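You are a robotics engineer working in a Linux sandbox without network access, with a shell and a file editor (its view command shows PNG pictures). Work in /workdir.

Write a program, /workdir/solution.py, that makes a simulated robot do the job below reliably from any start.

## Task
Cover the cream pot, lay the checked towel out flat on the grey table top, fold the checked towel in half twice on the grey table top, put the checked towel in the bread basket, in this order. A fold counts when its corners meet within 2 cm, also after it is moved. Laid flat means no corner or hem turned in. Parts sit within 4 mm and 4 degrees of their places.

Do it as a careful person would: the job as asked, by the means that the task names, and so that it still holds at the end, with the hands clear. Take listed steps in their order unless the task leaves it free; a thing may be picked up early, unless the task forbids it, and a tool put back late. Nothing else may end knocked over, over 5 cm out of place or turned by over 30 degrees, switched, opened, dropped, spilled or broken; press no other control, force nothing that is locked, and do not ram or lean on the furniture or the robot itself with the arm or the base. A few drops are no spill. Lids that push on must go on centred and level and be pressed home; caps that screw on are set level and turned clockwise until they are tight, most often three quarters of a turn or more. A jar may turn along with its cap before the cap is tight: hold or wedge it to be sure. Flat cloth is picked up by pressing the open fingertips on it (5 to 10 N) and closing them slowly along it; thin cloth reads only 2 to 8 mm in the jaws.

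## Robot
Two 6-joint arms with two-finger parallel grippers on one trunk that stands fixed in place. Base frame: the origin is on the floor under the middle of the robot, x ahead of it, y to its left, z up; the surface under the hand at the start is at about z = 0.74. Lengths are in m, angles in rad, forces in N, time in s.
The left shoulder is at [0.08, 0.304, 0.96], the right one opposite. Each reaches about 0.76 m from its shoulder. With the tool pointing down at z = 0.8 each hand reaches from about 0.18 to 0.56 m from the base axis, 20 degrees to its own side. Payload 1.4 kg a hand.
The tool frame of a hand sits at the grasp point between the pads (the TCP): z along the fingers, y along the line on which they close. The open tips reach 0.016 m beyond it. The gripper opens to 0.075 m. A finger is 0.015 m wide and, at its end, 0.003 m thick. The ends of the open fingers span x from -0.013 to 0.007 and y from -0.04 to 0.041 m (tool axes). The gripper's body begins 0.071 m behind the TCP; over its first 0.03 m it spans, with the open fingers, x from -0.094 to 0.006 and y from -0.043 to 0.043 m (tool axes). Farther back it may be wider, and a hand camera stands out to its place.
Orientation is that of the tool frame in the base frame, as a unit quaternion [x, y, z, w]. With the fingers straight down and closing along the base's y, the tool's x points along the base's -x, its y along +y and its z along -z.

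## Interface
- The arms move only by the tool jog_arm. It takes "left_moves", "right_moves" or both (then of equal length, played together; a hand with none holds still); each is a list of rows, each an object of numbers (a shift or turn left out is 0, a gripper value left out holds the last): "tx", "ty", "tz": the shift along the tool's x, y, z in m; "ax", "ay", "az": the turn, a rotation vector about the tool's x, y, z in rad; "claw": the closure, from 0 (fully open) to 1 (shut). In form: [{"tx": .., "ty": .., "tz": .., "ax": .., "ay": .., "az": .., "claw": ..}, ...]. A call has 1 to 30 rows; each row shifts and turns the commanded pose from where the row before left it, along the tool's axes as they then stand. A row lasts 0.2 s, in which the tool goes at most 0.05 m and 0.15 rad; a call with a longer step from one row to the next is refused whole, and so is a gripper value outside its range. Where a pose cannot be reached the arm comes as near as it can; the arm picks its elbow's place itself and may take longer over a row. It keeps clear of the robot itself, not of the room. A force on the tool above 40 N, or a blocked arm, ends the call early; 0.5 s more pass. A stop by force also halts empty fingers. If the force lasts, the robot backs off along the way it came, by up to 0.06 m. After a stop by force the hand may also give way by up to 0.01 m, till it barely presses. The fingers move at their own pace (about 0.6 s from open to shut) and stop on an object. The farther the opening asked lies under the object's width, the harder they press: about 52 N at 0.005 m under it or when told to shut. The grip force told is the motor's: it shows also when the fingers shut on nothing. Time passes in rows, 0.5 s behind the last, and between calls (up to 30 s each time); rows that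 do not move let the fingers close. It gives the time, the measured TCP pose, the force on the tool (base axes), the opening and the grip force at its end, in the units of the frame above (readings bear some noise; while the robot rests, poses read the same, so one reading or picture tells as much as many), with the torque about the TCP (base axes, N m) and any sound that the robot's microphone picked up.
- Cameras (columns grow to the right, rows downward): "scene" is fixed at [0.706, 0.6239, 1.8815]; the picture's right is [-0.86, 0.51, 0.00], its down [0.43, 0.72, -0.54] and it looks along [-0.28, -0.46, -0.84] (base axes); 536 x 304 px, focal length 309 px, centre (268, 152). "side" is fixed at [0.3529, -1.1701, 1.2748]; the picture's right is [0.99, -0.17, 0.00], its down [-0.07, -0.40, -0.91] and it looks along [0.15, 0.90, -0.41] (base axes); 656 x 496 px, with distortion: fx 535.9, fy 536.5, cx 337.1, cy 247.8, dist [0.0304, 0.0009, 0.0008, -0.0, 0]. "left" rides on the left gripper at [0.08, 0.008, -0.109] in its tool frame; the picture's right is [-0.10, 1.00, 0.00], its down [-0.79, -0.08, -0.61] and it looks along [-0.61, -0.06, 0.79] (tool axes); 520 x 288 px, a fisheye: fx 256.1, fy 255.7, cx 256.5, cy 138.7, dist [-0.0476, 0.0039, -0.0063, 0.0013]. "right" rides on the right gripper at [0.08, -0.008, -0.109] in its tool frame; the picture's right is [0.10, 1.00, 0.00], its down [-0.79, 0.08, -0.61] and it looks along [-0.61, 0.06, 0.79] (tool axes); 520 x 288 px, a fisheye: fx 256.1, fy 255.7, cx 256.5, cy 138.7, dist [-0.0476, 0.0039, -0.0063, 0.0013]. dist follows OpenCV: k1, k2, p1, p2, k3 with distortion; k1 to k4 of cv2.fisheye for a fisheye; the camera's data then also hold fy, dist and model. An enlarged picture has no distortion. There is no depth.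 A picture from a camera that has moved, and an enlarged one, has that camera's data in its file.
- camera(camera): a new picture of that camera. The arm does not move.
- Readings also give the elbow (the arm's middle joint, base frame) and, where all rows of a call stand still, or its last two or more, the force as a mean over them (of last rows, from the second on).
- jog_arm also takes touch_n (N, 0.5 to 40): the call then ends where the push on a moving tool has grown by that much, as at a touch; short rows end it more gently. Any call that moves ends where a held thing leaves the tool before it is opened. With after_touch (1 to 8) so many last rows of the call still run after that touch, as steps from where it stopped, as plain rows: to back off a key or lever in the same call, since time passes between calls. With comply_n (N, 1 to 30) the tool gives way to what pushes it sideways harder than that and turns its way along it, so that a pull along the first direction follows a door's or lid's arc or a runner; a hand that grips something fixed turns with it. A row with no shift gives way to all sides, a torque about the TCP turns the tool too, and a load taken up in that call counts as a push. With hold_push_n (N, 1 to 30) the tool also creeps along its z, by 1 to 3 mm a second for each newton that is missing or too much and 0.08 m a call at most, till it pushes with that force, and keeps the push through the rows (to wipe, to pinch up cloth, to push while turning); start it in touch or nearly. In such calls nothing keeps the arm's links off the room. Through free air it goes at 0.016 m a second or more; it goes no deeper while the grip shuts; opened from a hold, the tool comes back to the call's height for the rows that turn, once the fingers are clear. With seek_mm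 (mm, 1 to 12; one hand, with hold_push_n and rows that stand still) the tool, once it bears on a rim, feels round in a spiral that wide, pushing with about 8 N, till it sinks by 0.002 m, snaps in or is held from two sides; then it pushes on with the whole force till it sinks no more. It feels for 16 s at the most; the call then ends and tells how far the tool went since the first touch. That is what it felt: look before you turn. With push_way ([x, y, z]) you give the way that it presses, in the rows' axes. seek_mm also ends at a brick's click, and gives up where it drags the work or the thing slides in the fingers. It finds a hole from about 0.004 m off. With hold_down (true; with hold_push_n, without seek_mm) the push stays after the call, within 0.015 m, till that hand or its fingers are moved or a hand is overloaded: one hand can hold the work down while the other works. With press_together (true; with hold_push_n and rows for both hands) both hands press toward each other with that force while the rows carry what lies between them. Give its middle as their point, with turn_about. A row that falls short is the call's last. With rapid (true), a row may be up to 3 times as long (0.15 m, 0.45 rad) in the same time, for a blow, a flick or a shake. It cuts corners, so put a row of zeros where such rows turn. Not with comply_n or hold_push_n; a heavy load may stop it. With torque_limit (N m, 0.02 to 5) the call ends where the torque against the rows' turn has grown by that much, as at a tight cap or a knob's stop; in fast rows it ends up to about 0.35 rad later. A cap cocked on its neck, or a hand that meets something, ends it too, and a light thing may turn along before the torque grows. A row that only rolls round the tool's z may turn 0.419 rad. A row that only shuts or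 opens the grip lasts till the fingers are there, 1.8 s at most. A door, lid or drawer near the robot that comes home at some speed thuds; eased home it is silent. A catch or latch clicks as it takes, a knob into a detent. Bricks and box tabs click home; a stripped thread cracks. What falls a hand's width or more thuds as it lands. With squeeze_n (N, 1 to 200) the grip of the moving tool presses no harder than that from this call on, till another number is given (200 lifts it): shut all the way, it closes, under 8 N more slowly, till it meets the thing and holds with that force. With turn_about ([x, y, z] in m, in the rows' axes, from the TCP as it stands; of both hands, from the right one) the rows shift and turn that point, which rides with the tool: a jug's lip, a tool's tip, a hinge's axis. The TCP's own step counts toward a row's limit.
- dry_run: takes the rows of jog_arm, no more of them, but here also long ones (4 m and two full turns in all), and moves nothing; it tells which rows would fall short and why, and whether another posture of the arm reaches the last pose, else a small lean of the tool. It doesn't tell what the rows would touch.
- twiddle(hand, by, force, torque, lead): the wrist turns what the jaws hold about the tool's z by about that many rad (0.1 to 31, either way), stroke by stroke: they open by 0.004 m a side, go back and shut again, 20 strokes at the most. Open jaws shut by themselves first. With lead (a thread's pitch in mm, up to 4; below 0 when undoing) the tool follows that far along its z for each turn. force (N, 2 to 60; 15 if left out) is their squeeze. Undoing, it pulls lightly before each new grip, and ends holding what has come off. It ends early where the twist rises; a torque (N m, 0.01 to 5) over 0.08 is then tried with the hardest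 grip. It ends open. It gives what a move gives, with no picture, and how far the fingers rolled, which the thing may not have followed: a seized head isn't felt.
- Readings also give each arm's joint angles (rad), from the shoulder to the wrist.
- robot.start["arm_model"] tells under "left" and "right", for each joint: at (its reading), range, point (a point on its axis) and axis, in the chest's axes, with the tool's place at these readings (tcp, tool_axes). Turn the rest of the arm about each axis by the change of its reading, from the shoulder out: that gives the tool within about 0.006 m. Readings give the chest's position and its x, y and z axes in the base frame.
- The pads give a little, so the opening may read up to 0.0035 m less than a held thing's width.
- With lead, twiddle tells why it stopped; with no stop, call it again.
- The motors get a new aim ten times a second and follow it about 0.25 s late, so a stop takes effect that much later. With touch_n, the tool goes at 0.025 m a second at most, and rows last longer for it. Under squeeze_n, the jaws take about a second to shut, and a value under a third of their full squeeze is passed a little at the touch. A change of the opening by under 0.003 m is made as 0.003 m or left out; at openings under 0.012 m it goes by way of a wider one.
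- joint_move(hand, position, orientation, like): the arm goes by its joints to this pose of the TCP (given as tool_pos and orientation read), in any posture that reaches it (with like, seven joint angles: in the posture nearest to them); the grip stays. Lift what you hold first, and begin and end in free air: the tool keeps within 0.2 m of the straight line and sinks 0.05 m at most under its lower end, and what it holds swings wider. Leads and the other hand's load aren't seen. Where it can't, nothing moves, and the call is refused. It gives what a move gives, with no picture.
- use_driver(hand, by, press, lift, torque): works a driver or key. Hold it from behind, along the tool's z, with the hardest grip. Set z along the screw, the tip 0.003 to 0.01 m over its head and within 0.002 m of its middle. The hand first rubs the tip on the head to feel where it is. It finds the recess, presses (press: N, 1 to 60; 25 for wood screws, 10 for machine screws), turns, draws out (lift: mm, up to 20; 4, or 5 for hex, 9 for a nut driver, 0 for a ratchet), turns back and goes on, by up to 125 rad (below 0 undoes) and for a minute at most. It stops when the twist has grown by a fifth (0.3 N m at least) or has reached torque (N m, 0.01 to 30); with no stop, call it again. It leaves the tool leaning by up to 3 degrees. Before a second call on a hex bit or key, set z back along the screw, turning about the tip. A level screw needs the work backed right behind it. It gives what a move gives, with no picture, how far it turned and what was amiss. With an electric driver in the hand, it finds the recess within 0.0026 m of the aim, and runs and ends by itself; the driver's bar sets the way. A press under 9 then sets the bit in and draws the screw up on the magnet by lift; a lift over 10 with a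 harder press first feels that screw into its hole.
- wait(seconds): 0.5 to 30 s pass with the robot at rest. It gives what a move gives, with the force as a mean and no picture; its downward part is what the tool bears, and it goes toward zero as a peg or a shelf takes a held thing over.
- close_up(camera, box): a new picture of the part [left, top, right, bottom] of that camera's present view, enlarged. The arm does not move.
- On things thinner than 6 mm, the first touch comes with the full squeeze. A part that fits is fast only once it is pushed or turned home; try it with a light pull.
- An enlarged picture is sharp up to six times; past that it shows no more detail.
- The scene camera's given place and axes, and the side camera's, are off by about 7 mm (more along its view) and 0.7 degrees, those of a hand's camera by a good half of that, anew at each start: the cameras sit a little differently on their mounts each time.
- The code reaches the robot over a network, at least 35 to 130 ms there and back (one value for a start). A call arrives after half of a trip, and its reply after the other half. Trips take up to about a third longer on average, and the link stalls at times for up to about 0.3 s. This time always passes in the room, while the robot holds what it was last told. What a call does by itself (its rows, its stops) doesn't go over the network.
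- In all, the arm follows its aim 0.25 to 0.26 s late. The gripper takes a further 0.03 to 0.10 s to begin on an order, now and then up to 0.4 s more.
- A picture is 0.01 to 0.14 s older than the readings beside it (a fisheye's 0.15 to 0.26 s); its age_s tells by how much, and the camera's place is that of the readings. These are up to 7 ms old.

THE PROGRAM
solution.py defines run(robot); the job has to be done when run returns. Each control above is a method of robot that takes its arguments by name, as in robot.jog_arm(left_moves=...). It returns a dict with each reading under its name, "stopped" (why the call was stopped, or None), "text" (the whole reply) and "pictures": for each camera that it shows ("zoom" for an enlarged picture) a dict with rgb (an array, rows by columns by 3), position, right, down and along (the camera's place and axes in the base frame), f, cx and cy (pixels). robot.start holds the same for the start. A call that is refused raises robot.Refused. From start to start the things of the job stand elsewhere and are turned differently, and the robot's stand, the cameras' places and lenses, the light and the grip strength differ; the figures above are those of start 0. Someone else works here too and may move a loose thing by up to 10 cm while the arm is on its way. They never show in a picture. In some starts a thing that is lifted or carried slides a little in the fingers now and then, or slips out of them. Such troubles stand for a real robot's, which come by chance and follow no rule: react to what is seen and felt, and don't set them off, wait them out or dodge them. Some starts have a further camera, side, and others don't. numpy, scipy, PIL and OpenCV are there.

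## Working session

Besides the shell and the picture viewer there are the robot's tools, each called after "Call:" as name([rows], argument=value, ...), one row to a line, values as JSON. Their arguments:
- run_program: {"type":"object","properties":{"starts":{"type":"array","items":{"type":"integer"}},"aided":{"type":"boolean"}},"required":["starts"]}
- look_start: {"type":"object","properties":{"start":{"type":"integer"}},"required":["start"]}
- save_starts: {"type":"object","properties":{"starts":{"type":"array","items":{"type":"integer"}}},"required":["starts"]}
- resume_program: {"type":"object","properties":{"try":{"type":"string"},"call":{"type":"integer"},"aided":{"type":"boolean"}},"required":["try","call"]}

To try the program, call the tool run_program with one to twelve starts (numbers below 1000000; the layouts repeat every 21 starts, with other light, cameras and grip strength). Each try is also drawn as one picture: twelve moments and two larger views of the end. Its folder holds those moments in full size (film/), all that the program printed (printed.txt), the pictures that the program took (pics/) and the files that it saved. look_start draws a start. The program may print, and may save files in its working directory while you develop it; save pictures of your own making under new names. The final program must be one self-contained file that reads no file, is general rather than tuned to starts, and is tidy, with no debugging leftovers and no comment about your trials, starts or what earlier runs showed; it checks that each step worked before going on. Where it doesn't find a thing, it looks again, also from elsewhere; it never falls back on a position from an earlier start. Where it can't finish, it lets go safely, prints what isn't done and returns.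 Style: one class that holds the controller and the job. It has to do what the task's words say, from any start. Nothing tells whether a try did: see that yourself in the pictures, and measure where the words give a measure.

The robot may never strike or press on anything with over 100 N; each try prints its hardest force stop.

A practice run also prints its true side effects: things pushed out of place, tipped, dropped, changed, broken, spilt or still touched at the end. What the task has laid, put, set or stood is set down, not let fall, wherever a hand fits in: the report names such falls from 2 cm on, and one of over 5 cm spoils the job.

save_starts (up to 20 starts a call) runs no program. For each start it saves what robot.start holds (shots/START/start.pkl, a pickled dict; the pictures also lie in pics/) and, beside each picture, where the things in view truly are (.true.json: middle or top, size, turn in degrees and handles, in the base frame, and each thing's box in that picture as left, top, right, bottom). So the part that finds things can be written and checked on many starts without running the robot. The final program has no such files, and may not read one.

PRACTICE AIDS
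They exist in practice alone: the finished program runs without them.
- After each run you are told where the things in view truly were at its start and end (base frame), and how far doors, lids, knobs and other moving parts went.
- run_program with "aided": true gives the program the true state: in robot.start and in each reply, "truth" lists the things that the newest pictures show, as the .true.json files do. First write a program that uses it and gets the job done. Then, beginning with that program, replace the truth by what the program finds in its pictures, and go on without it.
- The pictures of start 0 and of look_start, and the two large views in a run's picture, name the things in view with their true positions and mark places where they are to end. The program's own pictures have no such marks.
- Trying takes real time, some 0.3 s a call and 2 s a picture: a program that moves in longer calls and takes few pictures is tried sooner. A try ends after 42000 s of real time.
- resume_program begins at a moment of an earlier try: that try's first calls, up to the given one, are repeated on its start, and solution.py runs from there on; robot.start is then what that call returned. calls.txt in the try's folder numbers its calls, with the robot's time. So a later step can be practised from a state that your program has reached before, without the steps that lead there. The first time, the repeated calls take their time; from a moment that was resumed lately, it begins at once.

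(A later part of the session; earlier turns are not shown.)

View /workdir/tmp/m.png

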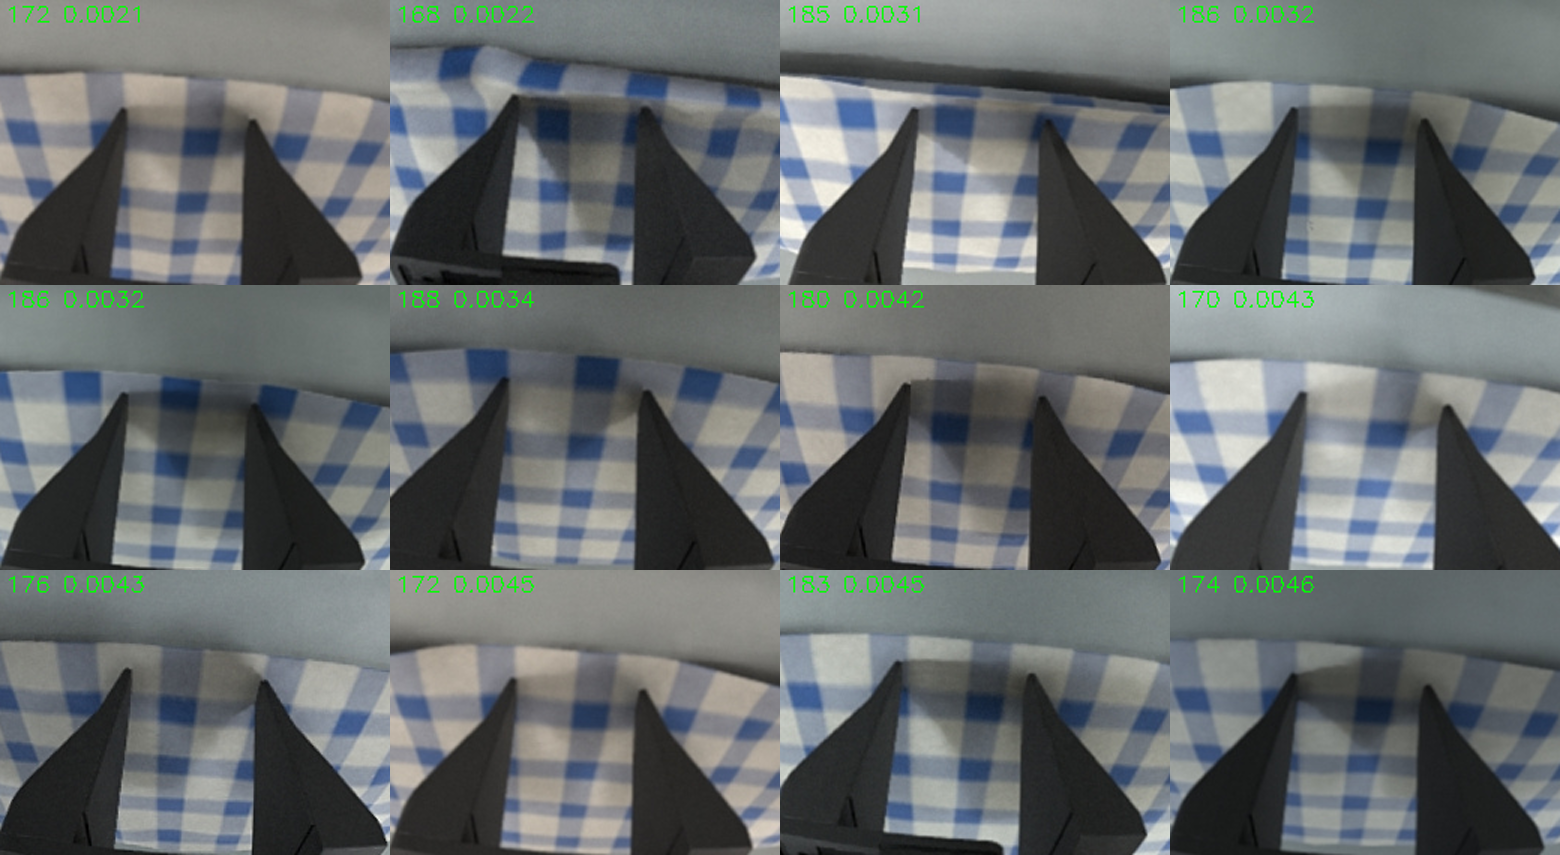

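```bash
cd /workdir && wc -l src/*.py && cat src/00_head.py && cat src/40_towel.py
```

```text
  221 src/00_head.py
  180 src/10_motion.py
  137 src/20_camera.py
  141 src/25_things.py
  121 src/30_sight.py
  146 src/35_lid.py
  437 src/40_towel.py
  275 src/50_fold.py
   42 src/devtail.py
 1700 total
"""Cover the cream pot, lay the towel out flat, fold it twice and put it in the bread basket.

A place of a hand is six numbers: x, y, z of its fingertips, the heading (the way its camera
faces, seen from above) and the lean of the fingers toward that heading and to the left of it.
"""
import contextlib
import itertools
from types import SimpleNamespace

import cv2
import numpy as np
from scipy import ndimage
from scipy.optimize import least_squares
from scipy.spatial.transform import Rotation

HANDS = ("left", "right")
OTHER = {"left": "right", "right": "left"}
SIDE = {"left": 1.0, "right": -1.0}
UP = np.array([0.0, 0.0, 1.0])
STEPS = ("cover the pot", "lay the towel flat", "fold it twice", "put it in the basket")
SETBACKS = (RuntimeError, ValueError, IndexError, cv2.error)
LAST_RESTART, TIME_LIMIT = 900, 1350

# The robot.
SHOULDER = {"left": np.array([0.06, 0.3, 0.96]), "right": np.array([0.06, -0.3, 0.96])}
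SHOULDER_OUT, UPPER_ARM, FOREARM, FOREARM_BEND, WRIST = 0.02, 0.264, 0.2522, 0.2402, 0.074
WRIST_TO_TCP = np.array([0.044, 0.0, 0.1663])
JOINT_LOW = np.array([-2.4, -1.4, 0.78, -1.42, -1.4, -1.95])
JOINT_HIGH = np.array([2.4, 1.95, 2.95, 1.42, 1.4, 1.95])
POINTING_DOWN = np.diag([-1.0, 1.0, -1.0])
FULL_OPENING = 0.075
FINGERTIP = np.array([0.003, 0.0, 0.016])
BULGES = np.array([[0.085, 0.0, -0.16], [0.085, 0.0, -0.11], [0.0, 0.06, -0.055], [0.0, -0.06, -0.055], [-0.044, 0.0, -0.24],
                   [-0.094, 0.03, -0.071], [-0.094, -0.03, -0.071]])
UNDERSIDE = np.array([[x, y, z] for x, z in ((-0.094, -0.071), (-0.06, -0.065), (-0.03, -0.025), (0.0, -0.071), (0.1, -0.11))
                      for y in (-0.04, 0.0, 0.04)])
TRUNK_FRONT, TRUNK_TOP = 0.19, 0.93
WIDE_BOX = [90, 0, 430, 200]
FINGER_PEAKS = np.array([[0.0055, -0.0397, 0.016], [0.0055, 0.0397, 0.016]])

# The things.
TABLE_Z = 0.74
TOWEL_LONG, TOWEL_SHORT, CHECK = 0.47, 0.33, 0.0394
INSET, CREASE_BITE = 0.021, 0.05
HEAP_HANG, CORNER_HANG, HEM_HANG, DIAGONAL_HANG = 0.41, 0.555, 0.3, 0.22
LEAST_SPAN, HEM_SPAN, WIDEST_HEM, DIAGONAL_SPAN = 0.37, 0.445, 0.465, 0.55
BASKET_HALF, BASKET_TOP = np.array([0.1525, 0.1175]), 0.785
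TABLE_HALF, BOARD_HALF = np.array([0.345, 0.595]), np.array([0.047, 0.095])
SIGNS = np.array([[1, 1], [1, -1], [-1, -1], [-1, 1]])

# The pot and its lid: rings of (radius, height) from where the two meet. A pose is x, y, z and two tilts.
POT = ((0.0365, -0.05), (0.037, -0.002), (0.036, 0.0))
LID = ((0.029, -0.007), (0.037, 0.0005), (0.0368, 0.0025), (0.011, 0.027), (0.0085, 0.03))
LID_ON_POT = POT[:1] + LID[1:]
LID_IN_HAND = ((0.011, 0.03), (0.0305, -0.007), *LID[1:3])
POT_RIM, KNOB = 0.803, 0.023

# The map of the table: a grid of points in the base frame.
CELL = 0.002
GRID = np.stack(np.meshgrid(np.arange(0, 1, CELL), np.arange(-1, 1, CELL), indexing="ij"), -1)


def turn(vector):
    """Rotation matrix of a rotation vector."""
    return cv2.Rodrigues(np.asarray(vector, float))[0]


def turn_between(first, second):
    """Rotation vector, in the axes of the first orientation, that leads to the second."""
    return Rotation.from_matrix(first.T @ second).as_rotvec()


def norm(vectors):
    return np.linalg.norm(vectors, axis=-1)


def unit(vectors):
    return vectors / (norm(vectors)[..., None] + 1e-12)


def bearing(vector):
    return np.arctan2(vector[1], vector[0])


def way(angle):
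    return np.array([np.cos(angle), np.sin(angle)])


def wrap(angle):
    return (angle + np.pi) % (2 * np.pi) - np.pi


def at_height(points, z):
    points = np.asarray(points, float)[..., :2]
    return np.concatenate([points, np.full(points.shape[:-1] + (1,), z)], -1)


def across(vector):
    return np.array([-vector[1], vector[0]])


def place_at(point, height, heading, lean=0.0, cant=0.0):
    """The place at some height over a point of the table."""
    return np.r_[point[:2], TABLE_Z + height, heading, lean, cant]


def slanted(point, height, heading, slant):
    """The place at which the fingers slant by so much along the base's x and y."""
    return place_at(point, height, heading, *(slant @ np.c_[way(heading), across(way(heading))]))


def shifted(place, step=(0, 0), rise=0.0):
    return place + np.r_[step, rise, 0, 0, 0]


def rolled(place, angle):
    """A place without cant, rolled about its heading."""
    heading, lean = place[3:5]
    return np.r_[place[:3], heading - lean * np.tan(angle / 2), lean * np.cos(angle) / np.sinc(angle / np.pi), angle]


def axes_at(place):
    return turn(place[3] * UP) @ turn([place[5], -place[4], 0]) @ POINTING_DOWN


def outside(pose, half, points):
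    """How far points lie outside a rectangle with this middle and turn, seen from above."""
    return (abs((points[..., :2] - pose[:2]) @ np.c_[way(pose[2]), across(way(pose[2]))]) - half).max(-1)


def round_body(shape, pose):
    """Points on the rings of a round thing."""
    ring = way(np.linspace(0, 2 * np.pi, 48, endpoint=False)).T
    return pose[:3] + np.array([at_height(radius * ring, z) for radius, z in shape]) @ turn([*pose[3:], 0]).T


def silhouette(view, points):
    """The pixels of a view that a convex thing with these points covers."""
    pixels = project(view, points).reshape(-1, 2).clip(-3000, 3000).astype(np.int32)
    return cv2.fillConvexPoly(np.zeros(view["rgb"].shape[:2], np.uint8), cv2.convexHull(pixels), 1) > 0


def disc(radius):
    """A round window on the map."""
    return cv2.getStructuringElement(cv2.MORPH_ELLIPSE, (2 * round(radius / CELL) + 1,) * 2)


def on_map(values, points):
    return ndimage.map_coordinates(values, np.moveaxis((points - GRID[0, 0]) / CELL, -1, 0), order=0)


def tool_pose(hand, joints):
    """Forward kinematics: position and axes of the tool."""
    swing, shoulder, elbow, pitch, sideways, roll = joints
    slopes = np.array([shoulder, shoulder + elbow - FOREARM_BEND, shoulder + elbow + pitch])
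    links = np.array([UPPER_ARM, FOREARM, WRIST])
    plane = turn(swing * UP)
    axes = plane @ turn([0, slopes[2], 0]) @ turn([-sideways, 0, 0]) @ turn(roll * UP)
    wrist = plane @ [SHOULDER_OUT + links @ np.sin(slopes), 0, links @ np.cos(slopes)]
    return SHOULDER[hand] + wrist + axes @ WRIST_TO_TCP, axes


def joint_angles(hand, position, axes):
    """Inverse kinematics; beyond its reach the arm comes out straight."""
    wrist = position - axes @ WRIST_TO_TCP - SHOULDER[hand]
    swing = bearing(wrist)
    local = turn(-swing * UP) @ axes
    slope = np.arctan2(local[0, 2], local[2, 2]) % (2 * np.pi)
    unrolled = np.array([np.cos(slope), 0, -np.sin(slope)]) @ local
    out = np.hypot(*wrist[:2]) - SHOULDER_OUT - WRIST * np.sin(slope)
    high = wrist[2] - WRIST * np.cos(slope)
    bend = np.arccos(np.clip((out**2 + high**2 - UPPER_ARM**2 - FOREARM**2) / (2 * UPPER_ARM * FOREARM), -1, 1))
    shoulder = np.arctan2(out, high) - np.arctan2(FOREARM * np.sin(bend), UPPER_ARM + FOREARM * np.cos(bend))
    elbow = bend + FOREARM_BEND
    return np.array([swing, shoulder, elbow, slope - shoulder - elbow,
                     np.arcsin(np.clip(local[1, 2], -1, 1)), -bearing(unrolled)])


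def project(view, points):
    """Pixels at which points of the room appear in a view; points behind it land far outside."""
    x, y, z = np.moveaxis((np.asarray(points, float) - view["position"]) @ view["axes"], -1, 0)
    if view.get("model") == "fisheye":
        radius = np.hypot(x, y) + 1e-9
        angle = np.minimum(np.arctan2(radius, z), 1.4)
        scale = angle * np.polyval([*view["dist"][::-1], 1], angle**2) / radius
    else:
        scale = 1 / np.maximum(z, 1e-3)
    return np.stack([view["cx"] + view["f"] * x * scale, view["cy"] + view.get("fy", view["f"]) * y * scale], -1) - 0.5


def sight_lines(view, pixels):
    """Unit directions, in the camera's axes, in which pixels look."""
    flat = (np.asarray(pixels, float) + 0.5 - [view["cx"], view["cy"]]) / [view["f"], view.get("fy", view["f"])]
    radius = norm(flat)[..., None]
    angle = np.arctan(radius)
    if view.get("model") == "fisheye":
        for _ in range(8):
            angle = radius / np.polyval([*view["dist"][::-1], 1], angle**2)
    return np.concatenate([unit(flat) * np.sin(angle), np.cos(angle)], -1)


class TowelJob:
    """The controller of both arms and the job that it does with them."""

    def __init__(self, robot):
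        self.robot = robot
        self.state, self.done = robot.start, 0
        self.joint_error = {hand: np.zeros(6) for hand in HANDS}
        self.base_error = {hand: np.zeros(3) for hand in HANDS}
        self.aimed = {hand: self.reading(hand) for hand in HANDS}
        self.place = {hand: np.r_[position + axes @ FINGERTIP, bearing(-axes[:, 0]), 0, 0]
                      for hand, (position, axes) in self.aimed.items()}
        self.table_middle, self.table_turn, self.centre, self.lane = None, 0.0, 0.0, 0.0
        self.pot = self.lid = self.basket = self.basket_edge = self.board = self.board_edge = None
        self.told_mount, self.mount, self.backward, self.floor = {}, {}, {}, {}
        for hand, (position, axes) in self.aimed.items():
            picture = robot.start["pictures"][hand]
            self.told_mount[hand] = self.mount[hand] = (
                (picture["position"] - position) @ axes,
                axes.T @ np.c_[picture["right"], picture["down"], picture["along"]])

    # ------------------------------------------------------------------ handling cloth

    def grasp_place(self, hand, point, along, leeway=1.2):
        """The place on the table whose jaws close most nearly across a direction, with little lean; None if out of reach."""
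        outward = bearing(point - SHOULDER[hand][:2])
        choices = []
        for offset, flip, lean in itertools.product(np.arange(-12, 13) * 0.1, (0, np.pi), np.arange(-12, 19) * 0.05):
            roll = wrap(bearing(along) + flip + offset - outward)
            cost = 2 * abs(offset) + 0.7 * abs(lean) + 0.1 * abs(roll) + max(abs(roll) - 1.6, 0)
            if abs(offset) <= leeway and abs(roll) < JOINT_HIGH[5] + 0.3:
                choices.append((cost, outward + roll, lean))
        for _, heading, lean in sorted(choices):
            clear = outside(self.board, BOARD_HALF, point + np.outer([-0.028, 0.028], across(way(heading)))).min() > 0.006
            if clear and all(self.orientation(hand, place_at(point, height, heading, lean), 0) is not None for height in (-0.035, 0.04)):
                return place_at(point, 0, heading, lean)
        return None

    def hover(self, places, width):
        """Bring the open hands over their places on the table."""
        if any(place is None for place in places.values()):
            raise RuntimeError("the towel lies out of reach")
        self.move({hand: [self.raised(hand), shifted(place, rise=0.11), shifted(place, rise=0.02)] for hand, place in places.items()},
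                  claw=1 - width / FULL_OPENING)

    def press(self, places, within=0.0025, tries=2):
        """Set the fingertips down on the table from just over their places."""
        self.settle(places, within, tries)
        # The soft arm slides outward as it presses, so it aims a little toward its shoulder.
        self.nudge({hand: np.r_[0.005 * unit(SHOULDER[hand][:2] - place[:2]), -0.03] for hand, place in places.items()})

    def bear(self, paths, claw=None):
        """Follow poses while the fingertips press on the table with a steady force."""
        down = np.mean([-UP @ path[0][1] for path in paths.values()], 0)
        self.follow(paths, claw, hold_push_n=8, push_way=unit(down).tolist())

    def unevenness(self, hand):
        """Which fingertip bears the load, from -1 to 1 along the line on which they close."""
        force, torque = (np.array(self.state[hand + key]) @ self.reading(hand)[1] for key in ("_force", "_ft_torque"))
        return np.clip((torque[0] + FINGERTIP[2] * force[1]) / min(force[2], -3) / (self.opening(hand) / 2 + 0.002), -1, 1)

    def level(self, hands):
        """Roll the pressing hands till both fingertips bear."""
        rolls = dict.fromkeys(hands, 0.0)
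        for _ in range(4):
            paths = {}
            for hand, roll in rolls.items():
                position, axes = self.aimed[hand]
                new = axes @ turn([roll, 0, 0])
                paths[hand] = [(position + (axes - new) @ FINGERTIP, new)] * 2
            self.bear(paths)
            rolls = {hand: -0.016 * self.unevenness(hand) for hand in hands}
            if max(map(abs, rolls.values())) < 0.007:
                return

    def gather(self, places, width, rise):
        """Shut the pressing fingertips and lift them. Tells whether they caught cloth."""
        closure = 1 - width / FULL_OPENING
        try:
            self.bear({hand: [self.aimed[hand]] * 3 for hand in places}, [closure, closure, 1])
            self.move({hand: [shifted(place, rise=rise)] for hand, place in places.items()}, pace=0.02)
        except RuntimeError:
            return False
        self.note("pinched", {hand: round(self.opening(hand), 4) for hand in places})
        return all(map(self.holds, places))

    def pinch(self, hand, place, width=FULL_OPENING):
        self.hover({hand: place}, width)
        self.press({hand: place})
        return self.gather({hand: place}, width, 0.05)

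    def holds(self, hand):
        return 0.0011 < self.opening(hand) < 0.025

    def check_hold(self, hands):
        if not all(map(self.holds, hands)):
            raise RuntimeError("the towel has slipped from the jaws")

    def can_take(self, hand, corner):
        return self.grasp_place(hand, corner.tip + INSET * corner.inward, corner.inward, 0.9) is not None

    def corner_place(self, hand, corner, least=INSET):
        """The place for pinching a corner as near its tip as can be, and the opening for it."""
        for inset in least + np.arange(4) * 0.005:
            place = self.grasp_place(hand, corner.tip + inset * corner.inward, corner.inward)
            if place is not None:
                return place, min(2 * inset + 0.01, FULL_OPENING)
        raise RuntimeError("the towel lies out of reach")

    def take_corner(self, hand, corner, least=INSET):
        """Look at a corner from close by and pinch it. Returns the corner as it looked."""
        for inset in least + np.array([0, 0.003, 0.009]):
            self.move({hand: [self.raised(hand), shifted(self.corner_place(hand, corner, inset)[0], rise=0.13)]}, claw=0, rest=2)
            corner = self.same_corner(self.towel_in([self.look(hand, WIDE_BOX)]), corner)
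            self.note("corner", hand, corner.tip, round(corner.likeness, 2))
            if self.pinch(hand, *self.corner_place(hand, corner, inset)):
                self.backward[hand] = corner.inward @ way(self.place[hand][3]) < 0
                return corner
        raise RuntimeError("the jaws do not catch the corner")
< truncated lines 331-428 >
...ide, limit)
        height = np.sqrt(max((hang - 0.04)**2 - (head - tail)**2, 0.08**2))
        self.move({hand: [np.r_[self.place[hand][:2], max(self.place[hand][2], TABLE_Z + 0.3), self.place[hand][3:]],
                          self.station(hand, self.lane, tail + 0.1 * side, hang + 0.03), self.station(hand, self.lane, tail, hang + 0.03),
                          self.station(hand, self.lane, tail + 0.08 * side, hang - 0.025), self.station(hand, self.lane, head, height)]})
        return head

    def draw_out(self, hand, hang):
        """Trail the towel out with one hand and find its tail with the other."""
        other = OTHER[hand]
        head = self.trail_out(hand, hang)
        self.check_hold([hand])
        self.move({other: [self.station(other, self.lane - 0.08, head - 0.44 * SIDE[hand], 0.3, 0)]}, claw=0, rest=2)
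        towel = self.towel_in([self.look(other, WIDE_BOX)])
        self.note("shot", "tail")
        return self.outermost(towel, towel.points, SIDE[other] * across(way(self.table_turn)))

    def take_heap(self, hand, towel):
        """Pinch the towel somewhere near its middle, at first with a small bite that takes few layers."""
        for aside, width in ((0.05, CREASE_BITE), (-0.05, 0.06), (0, FULL_OPENING)):
            towel = self.towel_in([self.view_down(hand, towel.points.mean(0))])
            depth = ndimage.distance_transform_edt(towel.mask)[towel.mask] * CELL
            points = towel.points[depth > min(0.045, 0.8 * depth.max())]
            point = points[norm(points - towel.points.mean(0) - [0, aside]).argmin()]
            if self.pinch(hand, self.grasp_place(hand, point, point - SHOULDER[hand][:2]), width):
                return
        raise RuntimeError("the jaws do not catch the towel")

    def take_any_corner(self, towel, doubt):
        """Take a corner that shows, or else draw the towel out till one does. Returns the hand that has it."""
        def nearer(point):
            return "left" if point[1] > -0.02 else "right"

        corners = [corner for corner in towel.corners if corner.likeness > 0.3 + doubt and self.can_take(nearer(corner.tip), corner)]
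        corner = max(corners, key=lambda corner: corner.likeness, default=None)
        hand = nearer(corner.tip if corner else towel.points.mean(0) + [0, 0.1])
        self.park(OTHER[hand])
        if corner is None:
            self.take_heap(hand, towel)
            corner = self.draw_out(hand, HEAP_HANG)
            self.set_down(hand)
            hand = OTHER[hand] if self.can_take(OTHER[hand], corner) else hand
            self.park(OTHER[hand])
        self.take_corner(hand, corner)
        return hand

    def free_hand(self, hand):
        """Let go of the laid towel with one hand and look at it from that side."""
        side = SIDE[hand]
        self.let_go([hand])
        aside = self.on_table(self.place[OTHER[hand]])[1] + 0.5 * side
        self.move({hand: [self.raised(hand), self.station(hand, max(-0.24, self.abreast(0.28)), aside, 0.28, -1.2 * side)]}, claw=0, rest=2)
        towel = self.towel_in([self.look(hand, WIDE_BOX)])
        self.note("shot", "apex")
        return towel

    def lies_under(self, towel, hand, ends):
        """Whether, of a towel folded along its diagonal, the half whose corner trails on a hand's side is the lower one."""
        along = unit(ends[OTHER[hand]] - ends[hand])
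        steps = np.array(list(itertools.product(np.linspace(-0.02, 0.08, 13), np.linspace(0.03, 0.1, 8))))
        overlap = (ends["left"] + ends["right"]) / 2 + steps @ np.array([along, -way(self.table_turn)])
        shown = on_map(towel.mask, overlap)
        weave = (on_map(towel.weave, overlap) * shown).sum() / max(shown.sum(), 1) * np.exp(-4j * bearing(along))
        self.note("overlap", round(weave.real, 2), round(SIDE[hand] * weave.imag, 2))
        return weave.real < -0.3 and SIDE[hand] * weave.imag < 0.3

    def take_apex(self, hand, apart):
        """Lay down the stretched towel and move one hand on to the corner that trails on its side. Returns that hand and the corner."""
        self.lay_away(apart, np.interp(apart, [HEM_SPAN, DIAGONAL_SPAN], [HEM_HANG - 0.03, DIAGONAL_HANG]), (0, 0))
        ends = {hand: self.fingertips(hand)[:2] for hand in HANDS}
        towel = self.free_hand(hand)
        if apart > DIAGONAL_SPAN - 0.02 and self.lies_under(towel, hand, ends):
            # Lifting the lower half would twist the towel, so the hands swap their parts.
            near = towel.points[norm(towel.points - ends[hand]).argsort()[:1500]]
            self.take_corner(hand, self.same_corner(towel, self.outermost(towel, near, ends[hand] - ends[OTHER[hand]])))
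            hand = OTHER[hand]
            towel = self.free_hand(hand)
        distances = norm(towel.points - ends[OTHER[hand]])
        beyond = towel.points[distances > min(0.34, distances.max() - 0.08)]
        return hand, self.take_corner(hand, self.same_corner(towel, self.outermost(towel, beyond, -way(self.table_turn - 0.35 * SIDE[hand]))))

    def open_up(self, held):
        """From a corner in one hand, change holds till a long hem is stretched between both. Returns how far apart they are."""
        apart = 0.0
        for _ in range(6):
            hand = OTHER[held]
            if apart < LEAST_SPAN:
                self.give_up_hold(hand)
                self.take_corner(hand, self.draw_out(held, CORNER_HANG))
                apart = self.stretch()
            if apart < LEAST_SPAN:
                # A towel that hangs so short is held by several layers.
                held = hand
                continue
            hand, corner = self.take_apex(hand, apart)
            apart = self.stretch()
            if LEAST_SPAN < apart < WIDEST_HEM:
                return apart
            # A tail is often tucked under, so the hand that surely has a corner keeps it.
            held, apart = (hand, apart) if corner.likeness > 0.4 else (OTHER[hand], 0.0)
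        raise RuntimeError("the towel does not open")

    @staticmethod
    def is_pale(towel, line, inward):
        """Whether the hem along a line is the one whose outermost checks are paler than the next."""
        steps = np.outer(np.arange(-0.03, 0.07, CELL), inward)
        edge = line + steps[on_map(towel.mask, line[:, None] + steps).argmax(1)]
        return on_map(towel.blue, edge + 0.004 * inward).mean() < on_map(towel.blue, edge + 0.02 * inward).mean()

    def long_hems(self, towel):
        """Pairs of corners between which a long hem lies on top, the likeliest first."""
        hems = []
        for pair in itertools.combinations(towel.corners, 2):
            left, right = sorted(pair, key=lambda corner: -self.on_table(corner.tip)[1])
            length, along = norm(left.tip - right.tip), unit(left.tip - right.tip)
            inward = across(along) * np.sign(across(along) @ (left.inward + right.inward))
            strip = np.linspace(left.tip - 0.04 * along, right.tip + 0.04 * along, 30) + 0.025 * inward
            aligned = (on_map(towel.weave * towel.mask, strip) * np.exp(-4j * bearing(along))).real.mean()
            score = aligned - 4 * abs(length - TOWEL_LONG) + 0.15 * (left.likeness + right.likeness)
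            if score > 0.3 and -0.11 < length - TOWEL_LONG < 0.03 and self.can_take("left", left) and self.can_take("right", right):
                hems.append(SimpleNamespace(score=score, corners={"left": left, "right": right}, far=inward @ way(self.table_turn) < 0,
                                            clean=min(left.likeness, right.likeness) > 0.3 and length > TOWEL_LONG - 0.03,
                                            pale=self.is_pale(towel, np.linspace(left.tip, right.tip, 120), inward)))
        far = self.side_corners(towel, 1)
        if not hems and towel.area > 0.6 and all(self.can_take(hand, far[hand]) for hand in HANDS):
            hems.append(SimpleNamespace(score=0, corners=far, far=True, clean=False, pale=True))
        return sorted(hems, key=lambda hem: -hem.score)

    def side_corners(self, towel, sign):
        """The towel's two far corners or, with sign -1, its two near ones, each under the hand on its side."""
        ahead = way(self.table_turn)
        return {hand: self.outermost(towel, towel.points, sign * ahead + SIDE[hand] * across(ahead)) for hand in HANDS}

    def at_edge(self, towel):
        """How many of the towel's corners lie at the table's near edge, where the trunk may hide a little of it."""
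        return sum(self.on_table(corner.tip)[0] < 0.012 - TABLE_HALF[0] for corner in self.side_corners(towel, -1).values())

    def is_flat(self, towel):
        """Whether the towel shows its whole size and its hems their whole length."""
        far, near = self.side_corners(towel, 1), self.side_corners(towel, -1)
        ring = np.array([corner.tip for corner in (far["left"], far["right"], near["right"], near["left"])])
        short = [TOWEL_LONG, TOWEL_SHORT] * 2 - norm(ring - np.roll(ring, -1, 0))
        self.note("flat?", round(towel.area, 3), short, self.rectangle_of(towel)[1], self.on_table(ring)[:, 0])
        return towel.area > (0.955 if self.at_edge(towel) == 2 else 0.98) and abs(short).max() < 0.02

    def slide(self, strokes):
        """Drag the cloth under closed fingertips, each by a step that ends at a place."""
        places = {hand: shifted(end, -step) for hand, (end, step) in strokes.items()}
        self.note("slide", strokes)
        self.hover(places, 0)
        self.press(places, 0.004, 1)
        goals = {hand: self.fingertips(hand)[:2] + step for hand, (_, step) in strokes.items()}
        # The pressing arm lags or runs ahead, so the second part of a stroke makes up for the first.
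        for part in (0.6, 1):
            self.bear({hand: [(self.aimed[hand][0] + np.r_[share * part * (goal - self.fingertips(hand)[:2]), 0], self.aimed[hand][1])
                              for share in np.r_[0, np.linspace(0, 1, 6), 1]] for hand, goal in goals.items()})
        self.note("dragged", {hand: (self.fingertips(hand) - places[hand][:3], self.state[hand + "_force"]) for hand in places})
        for hand in places:
            self.take_stock(hand)
        self.lift(places, 0.06)

    def smooth(self, towel):
        """Drag the near ends of the towel's sides out with a fingertip each. Tells whether any lagged."""
        far, near = self.side_corners(towel, 1), self.side_corners(towel, -1)
        hem, strokes = far["left"].tip - far["right"].tip, {}
        if towel.area < 0.78 or abs(norm(hem) - TOWEL_LONG) > 0.035 or not all(
                any(norm(corner.tip - end.tip) < 0.02 for corner in towel.corners) for end in near.values()):
            return False
        for hand, corner in near.items():
            back, inward = across(unit(hem)), -SIDE[hand] * unit(hem)
            home = far[hand].tip + (TOWEL_SHORT + 0.006) * back
            side = way(bearing(corner.inward) + SIDE[hand] * np.pi / 4)
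            for up in np.arange(0.03, 0.11, 0.01) if 0.014 < norm(home - corner.tip) < 0.11 else ():
                start = corner.tip + up * side - 0.025 * SIDE[hand] * across(side)
                step = home - up * back + 0.025 * inward - start
                end = self.grasp_place(hand, start + step, back)
                if end is not None and (abs(self.on_table(end)) < TABLE_HALF - 0.012).all():
                    strokes[hand] = end, step
                    break
        if strokes:
            self.slide(strokes)
        return bool(strokes)

    def draw_back(self, towel):
        """Drag the far corners up to the board again, which pulls out what smoothing has left. Tells whether there was room."""
        far, strokes = self.side_corners(towel, 1), {}
        centre = min(self.on_table(far["left"].tip + far["right"].tip - self.table_middle)[1] / 2, TABLE_HALF[1] - 0.25)
        for hand, corner in far.items():
            step = self.spot(self.board_edge - 0.003, centre + (TOWEL_LONG / 2 + 0.004) * SIDE[hand]) - corner.tip
            end = self.grasp_place(hand, corner.tip + 0.035 * corner.inward + step, way(self.table_turn))
            if end is None or norm(step) > 0.15:
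                return False
            strokes[hand] = end, step
        if max(step @ way(self.table_turn) for _, step in strokes.values()) < 0.012:
            return False
        self.slide(strokes)
        return True

    def stroke(self, towel, strokes):
        """Drag out what lags on a towel that has had so many strokes, if fingertips can do that. Tells whether they did."""
        if (strokes or towel.area > 0.85 and self.at_edge(towel)) and self.draw_back(towel):
            return True
        return strokes < 4 and self.smooth(towel)

    def flatten(self):
        """Lay the towel toward the robot, which frees its far hem, and out again by that hem, till it lies flat."""
        swings, strokes, setbacks, turns = 1, 0, 0, 0
        while True:
            towel = self.find_towel()
            self.note("laid")
            hems = self.long_hems(towel) if setbacks < 2 else []
            # The folds come out most evenly with the pale hem far, so the other hem is turned toward the robot.
            far = [hem for hem in hems if hem.far][:1]
            turning = [hem for hem in far if not hem.pale and turns < 3]
            if self.is_flat(towel) and not turning:
                return towel
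            if self.state["time_s"] > TIME_LIMIT:
                raise RuntimeError("the towel does not lie flat")
            ready = [hem for hem in far if hem.clean and not turning and (swings == 0 or swings < 3 and towel.area > 0.85)]
            self.note("ROUND", round(towel.area, 2), [(round(hem.score, 2), hem.far, hem.clean, hem.pale) for hem in hems], [round(c.likeness, 2) for c in towel.corners])
            try:
                strokes = (strokes + 1) * (not turning and strokes < 5 and self.stroke(towel, strokes))
                if strokes:
                    continue
                turns += len(turning)
                if hems:
                    self.take_hem(max(ready or turning or hems, key=lambda hem: hem.score - 0.2 * hem.pale))
                    hand, apart = "right", self.stretch(HEM_SPAN)
                else:
                    hand, apart = self.take_any_corner(towel, 0.4 * setbacks), 0.0
                if apart < LEAST_SPAN:
                    ready, apart = [], self.open_up(hand)
                self.note("LAY", round(apart, 3), "away" if ready else "toward")
                (self.lay_away if ready else self.lay_toward)(apart)
                self.let_go(HANDS)
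                # Hems on a towel that shows only half its size may be those of two layers.
                swings, setbacks = (swings + 1) * bool(ready), (setbacks + 1) * (bool(hems) and towel.area < 0.56)
            except SETBACKS as setback:
                self.note("TROUBLE", setback)
                setbacks += 1
                self.recover()
```

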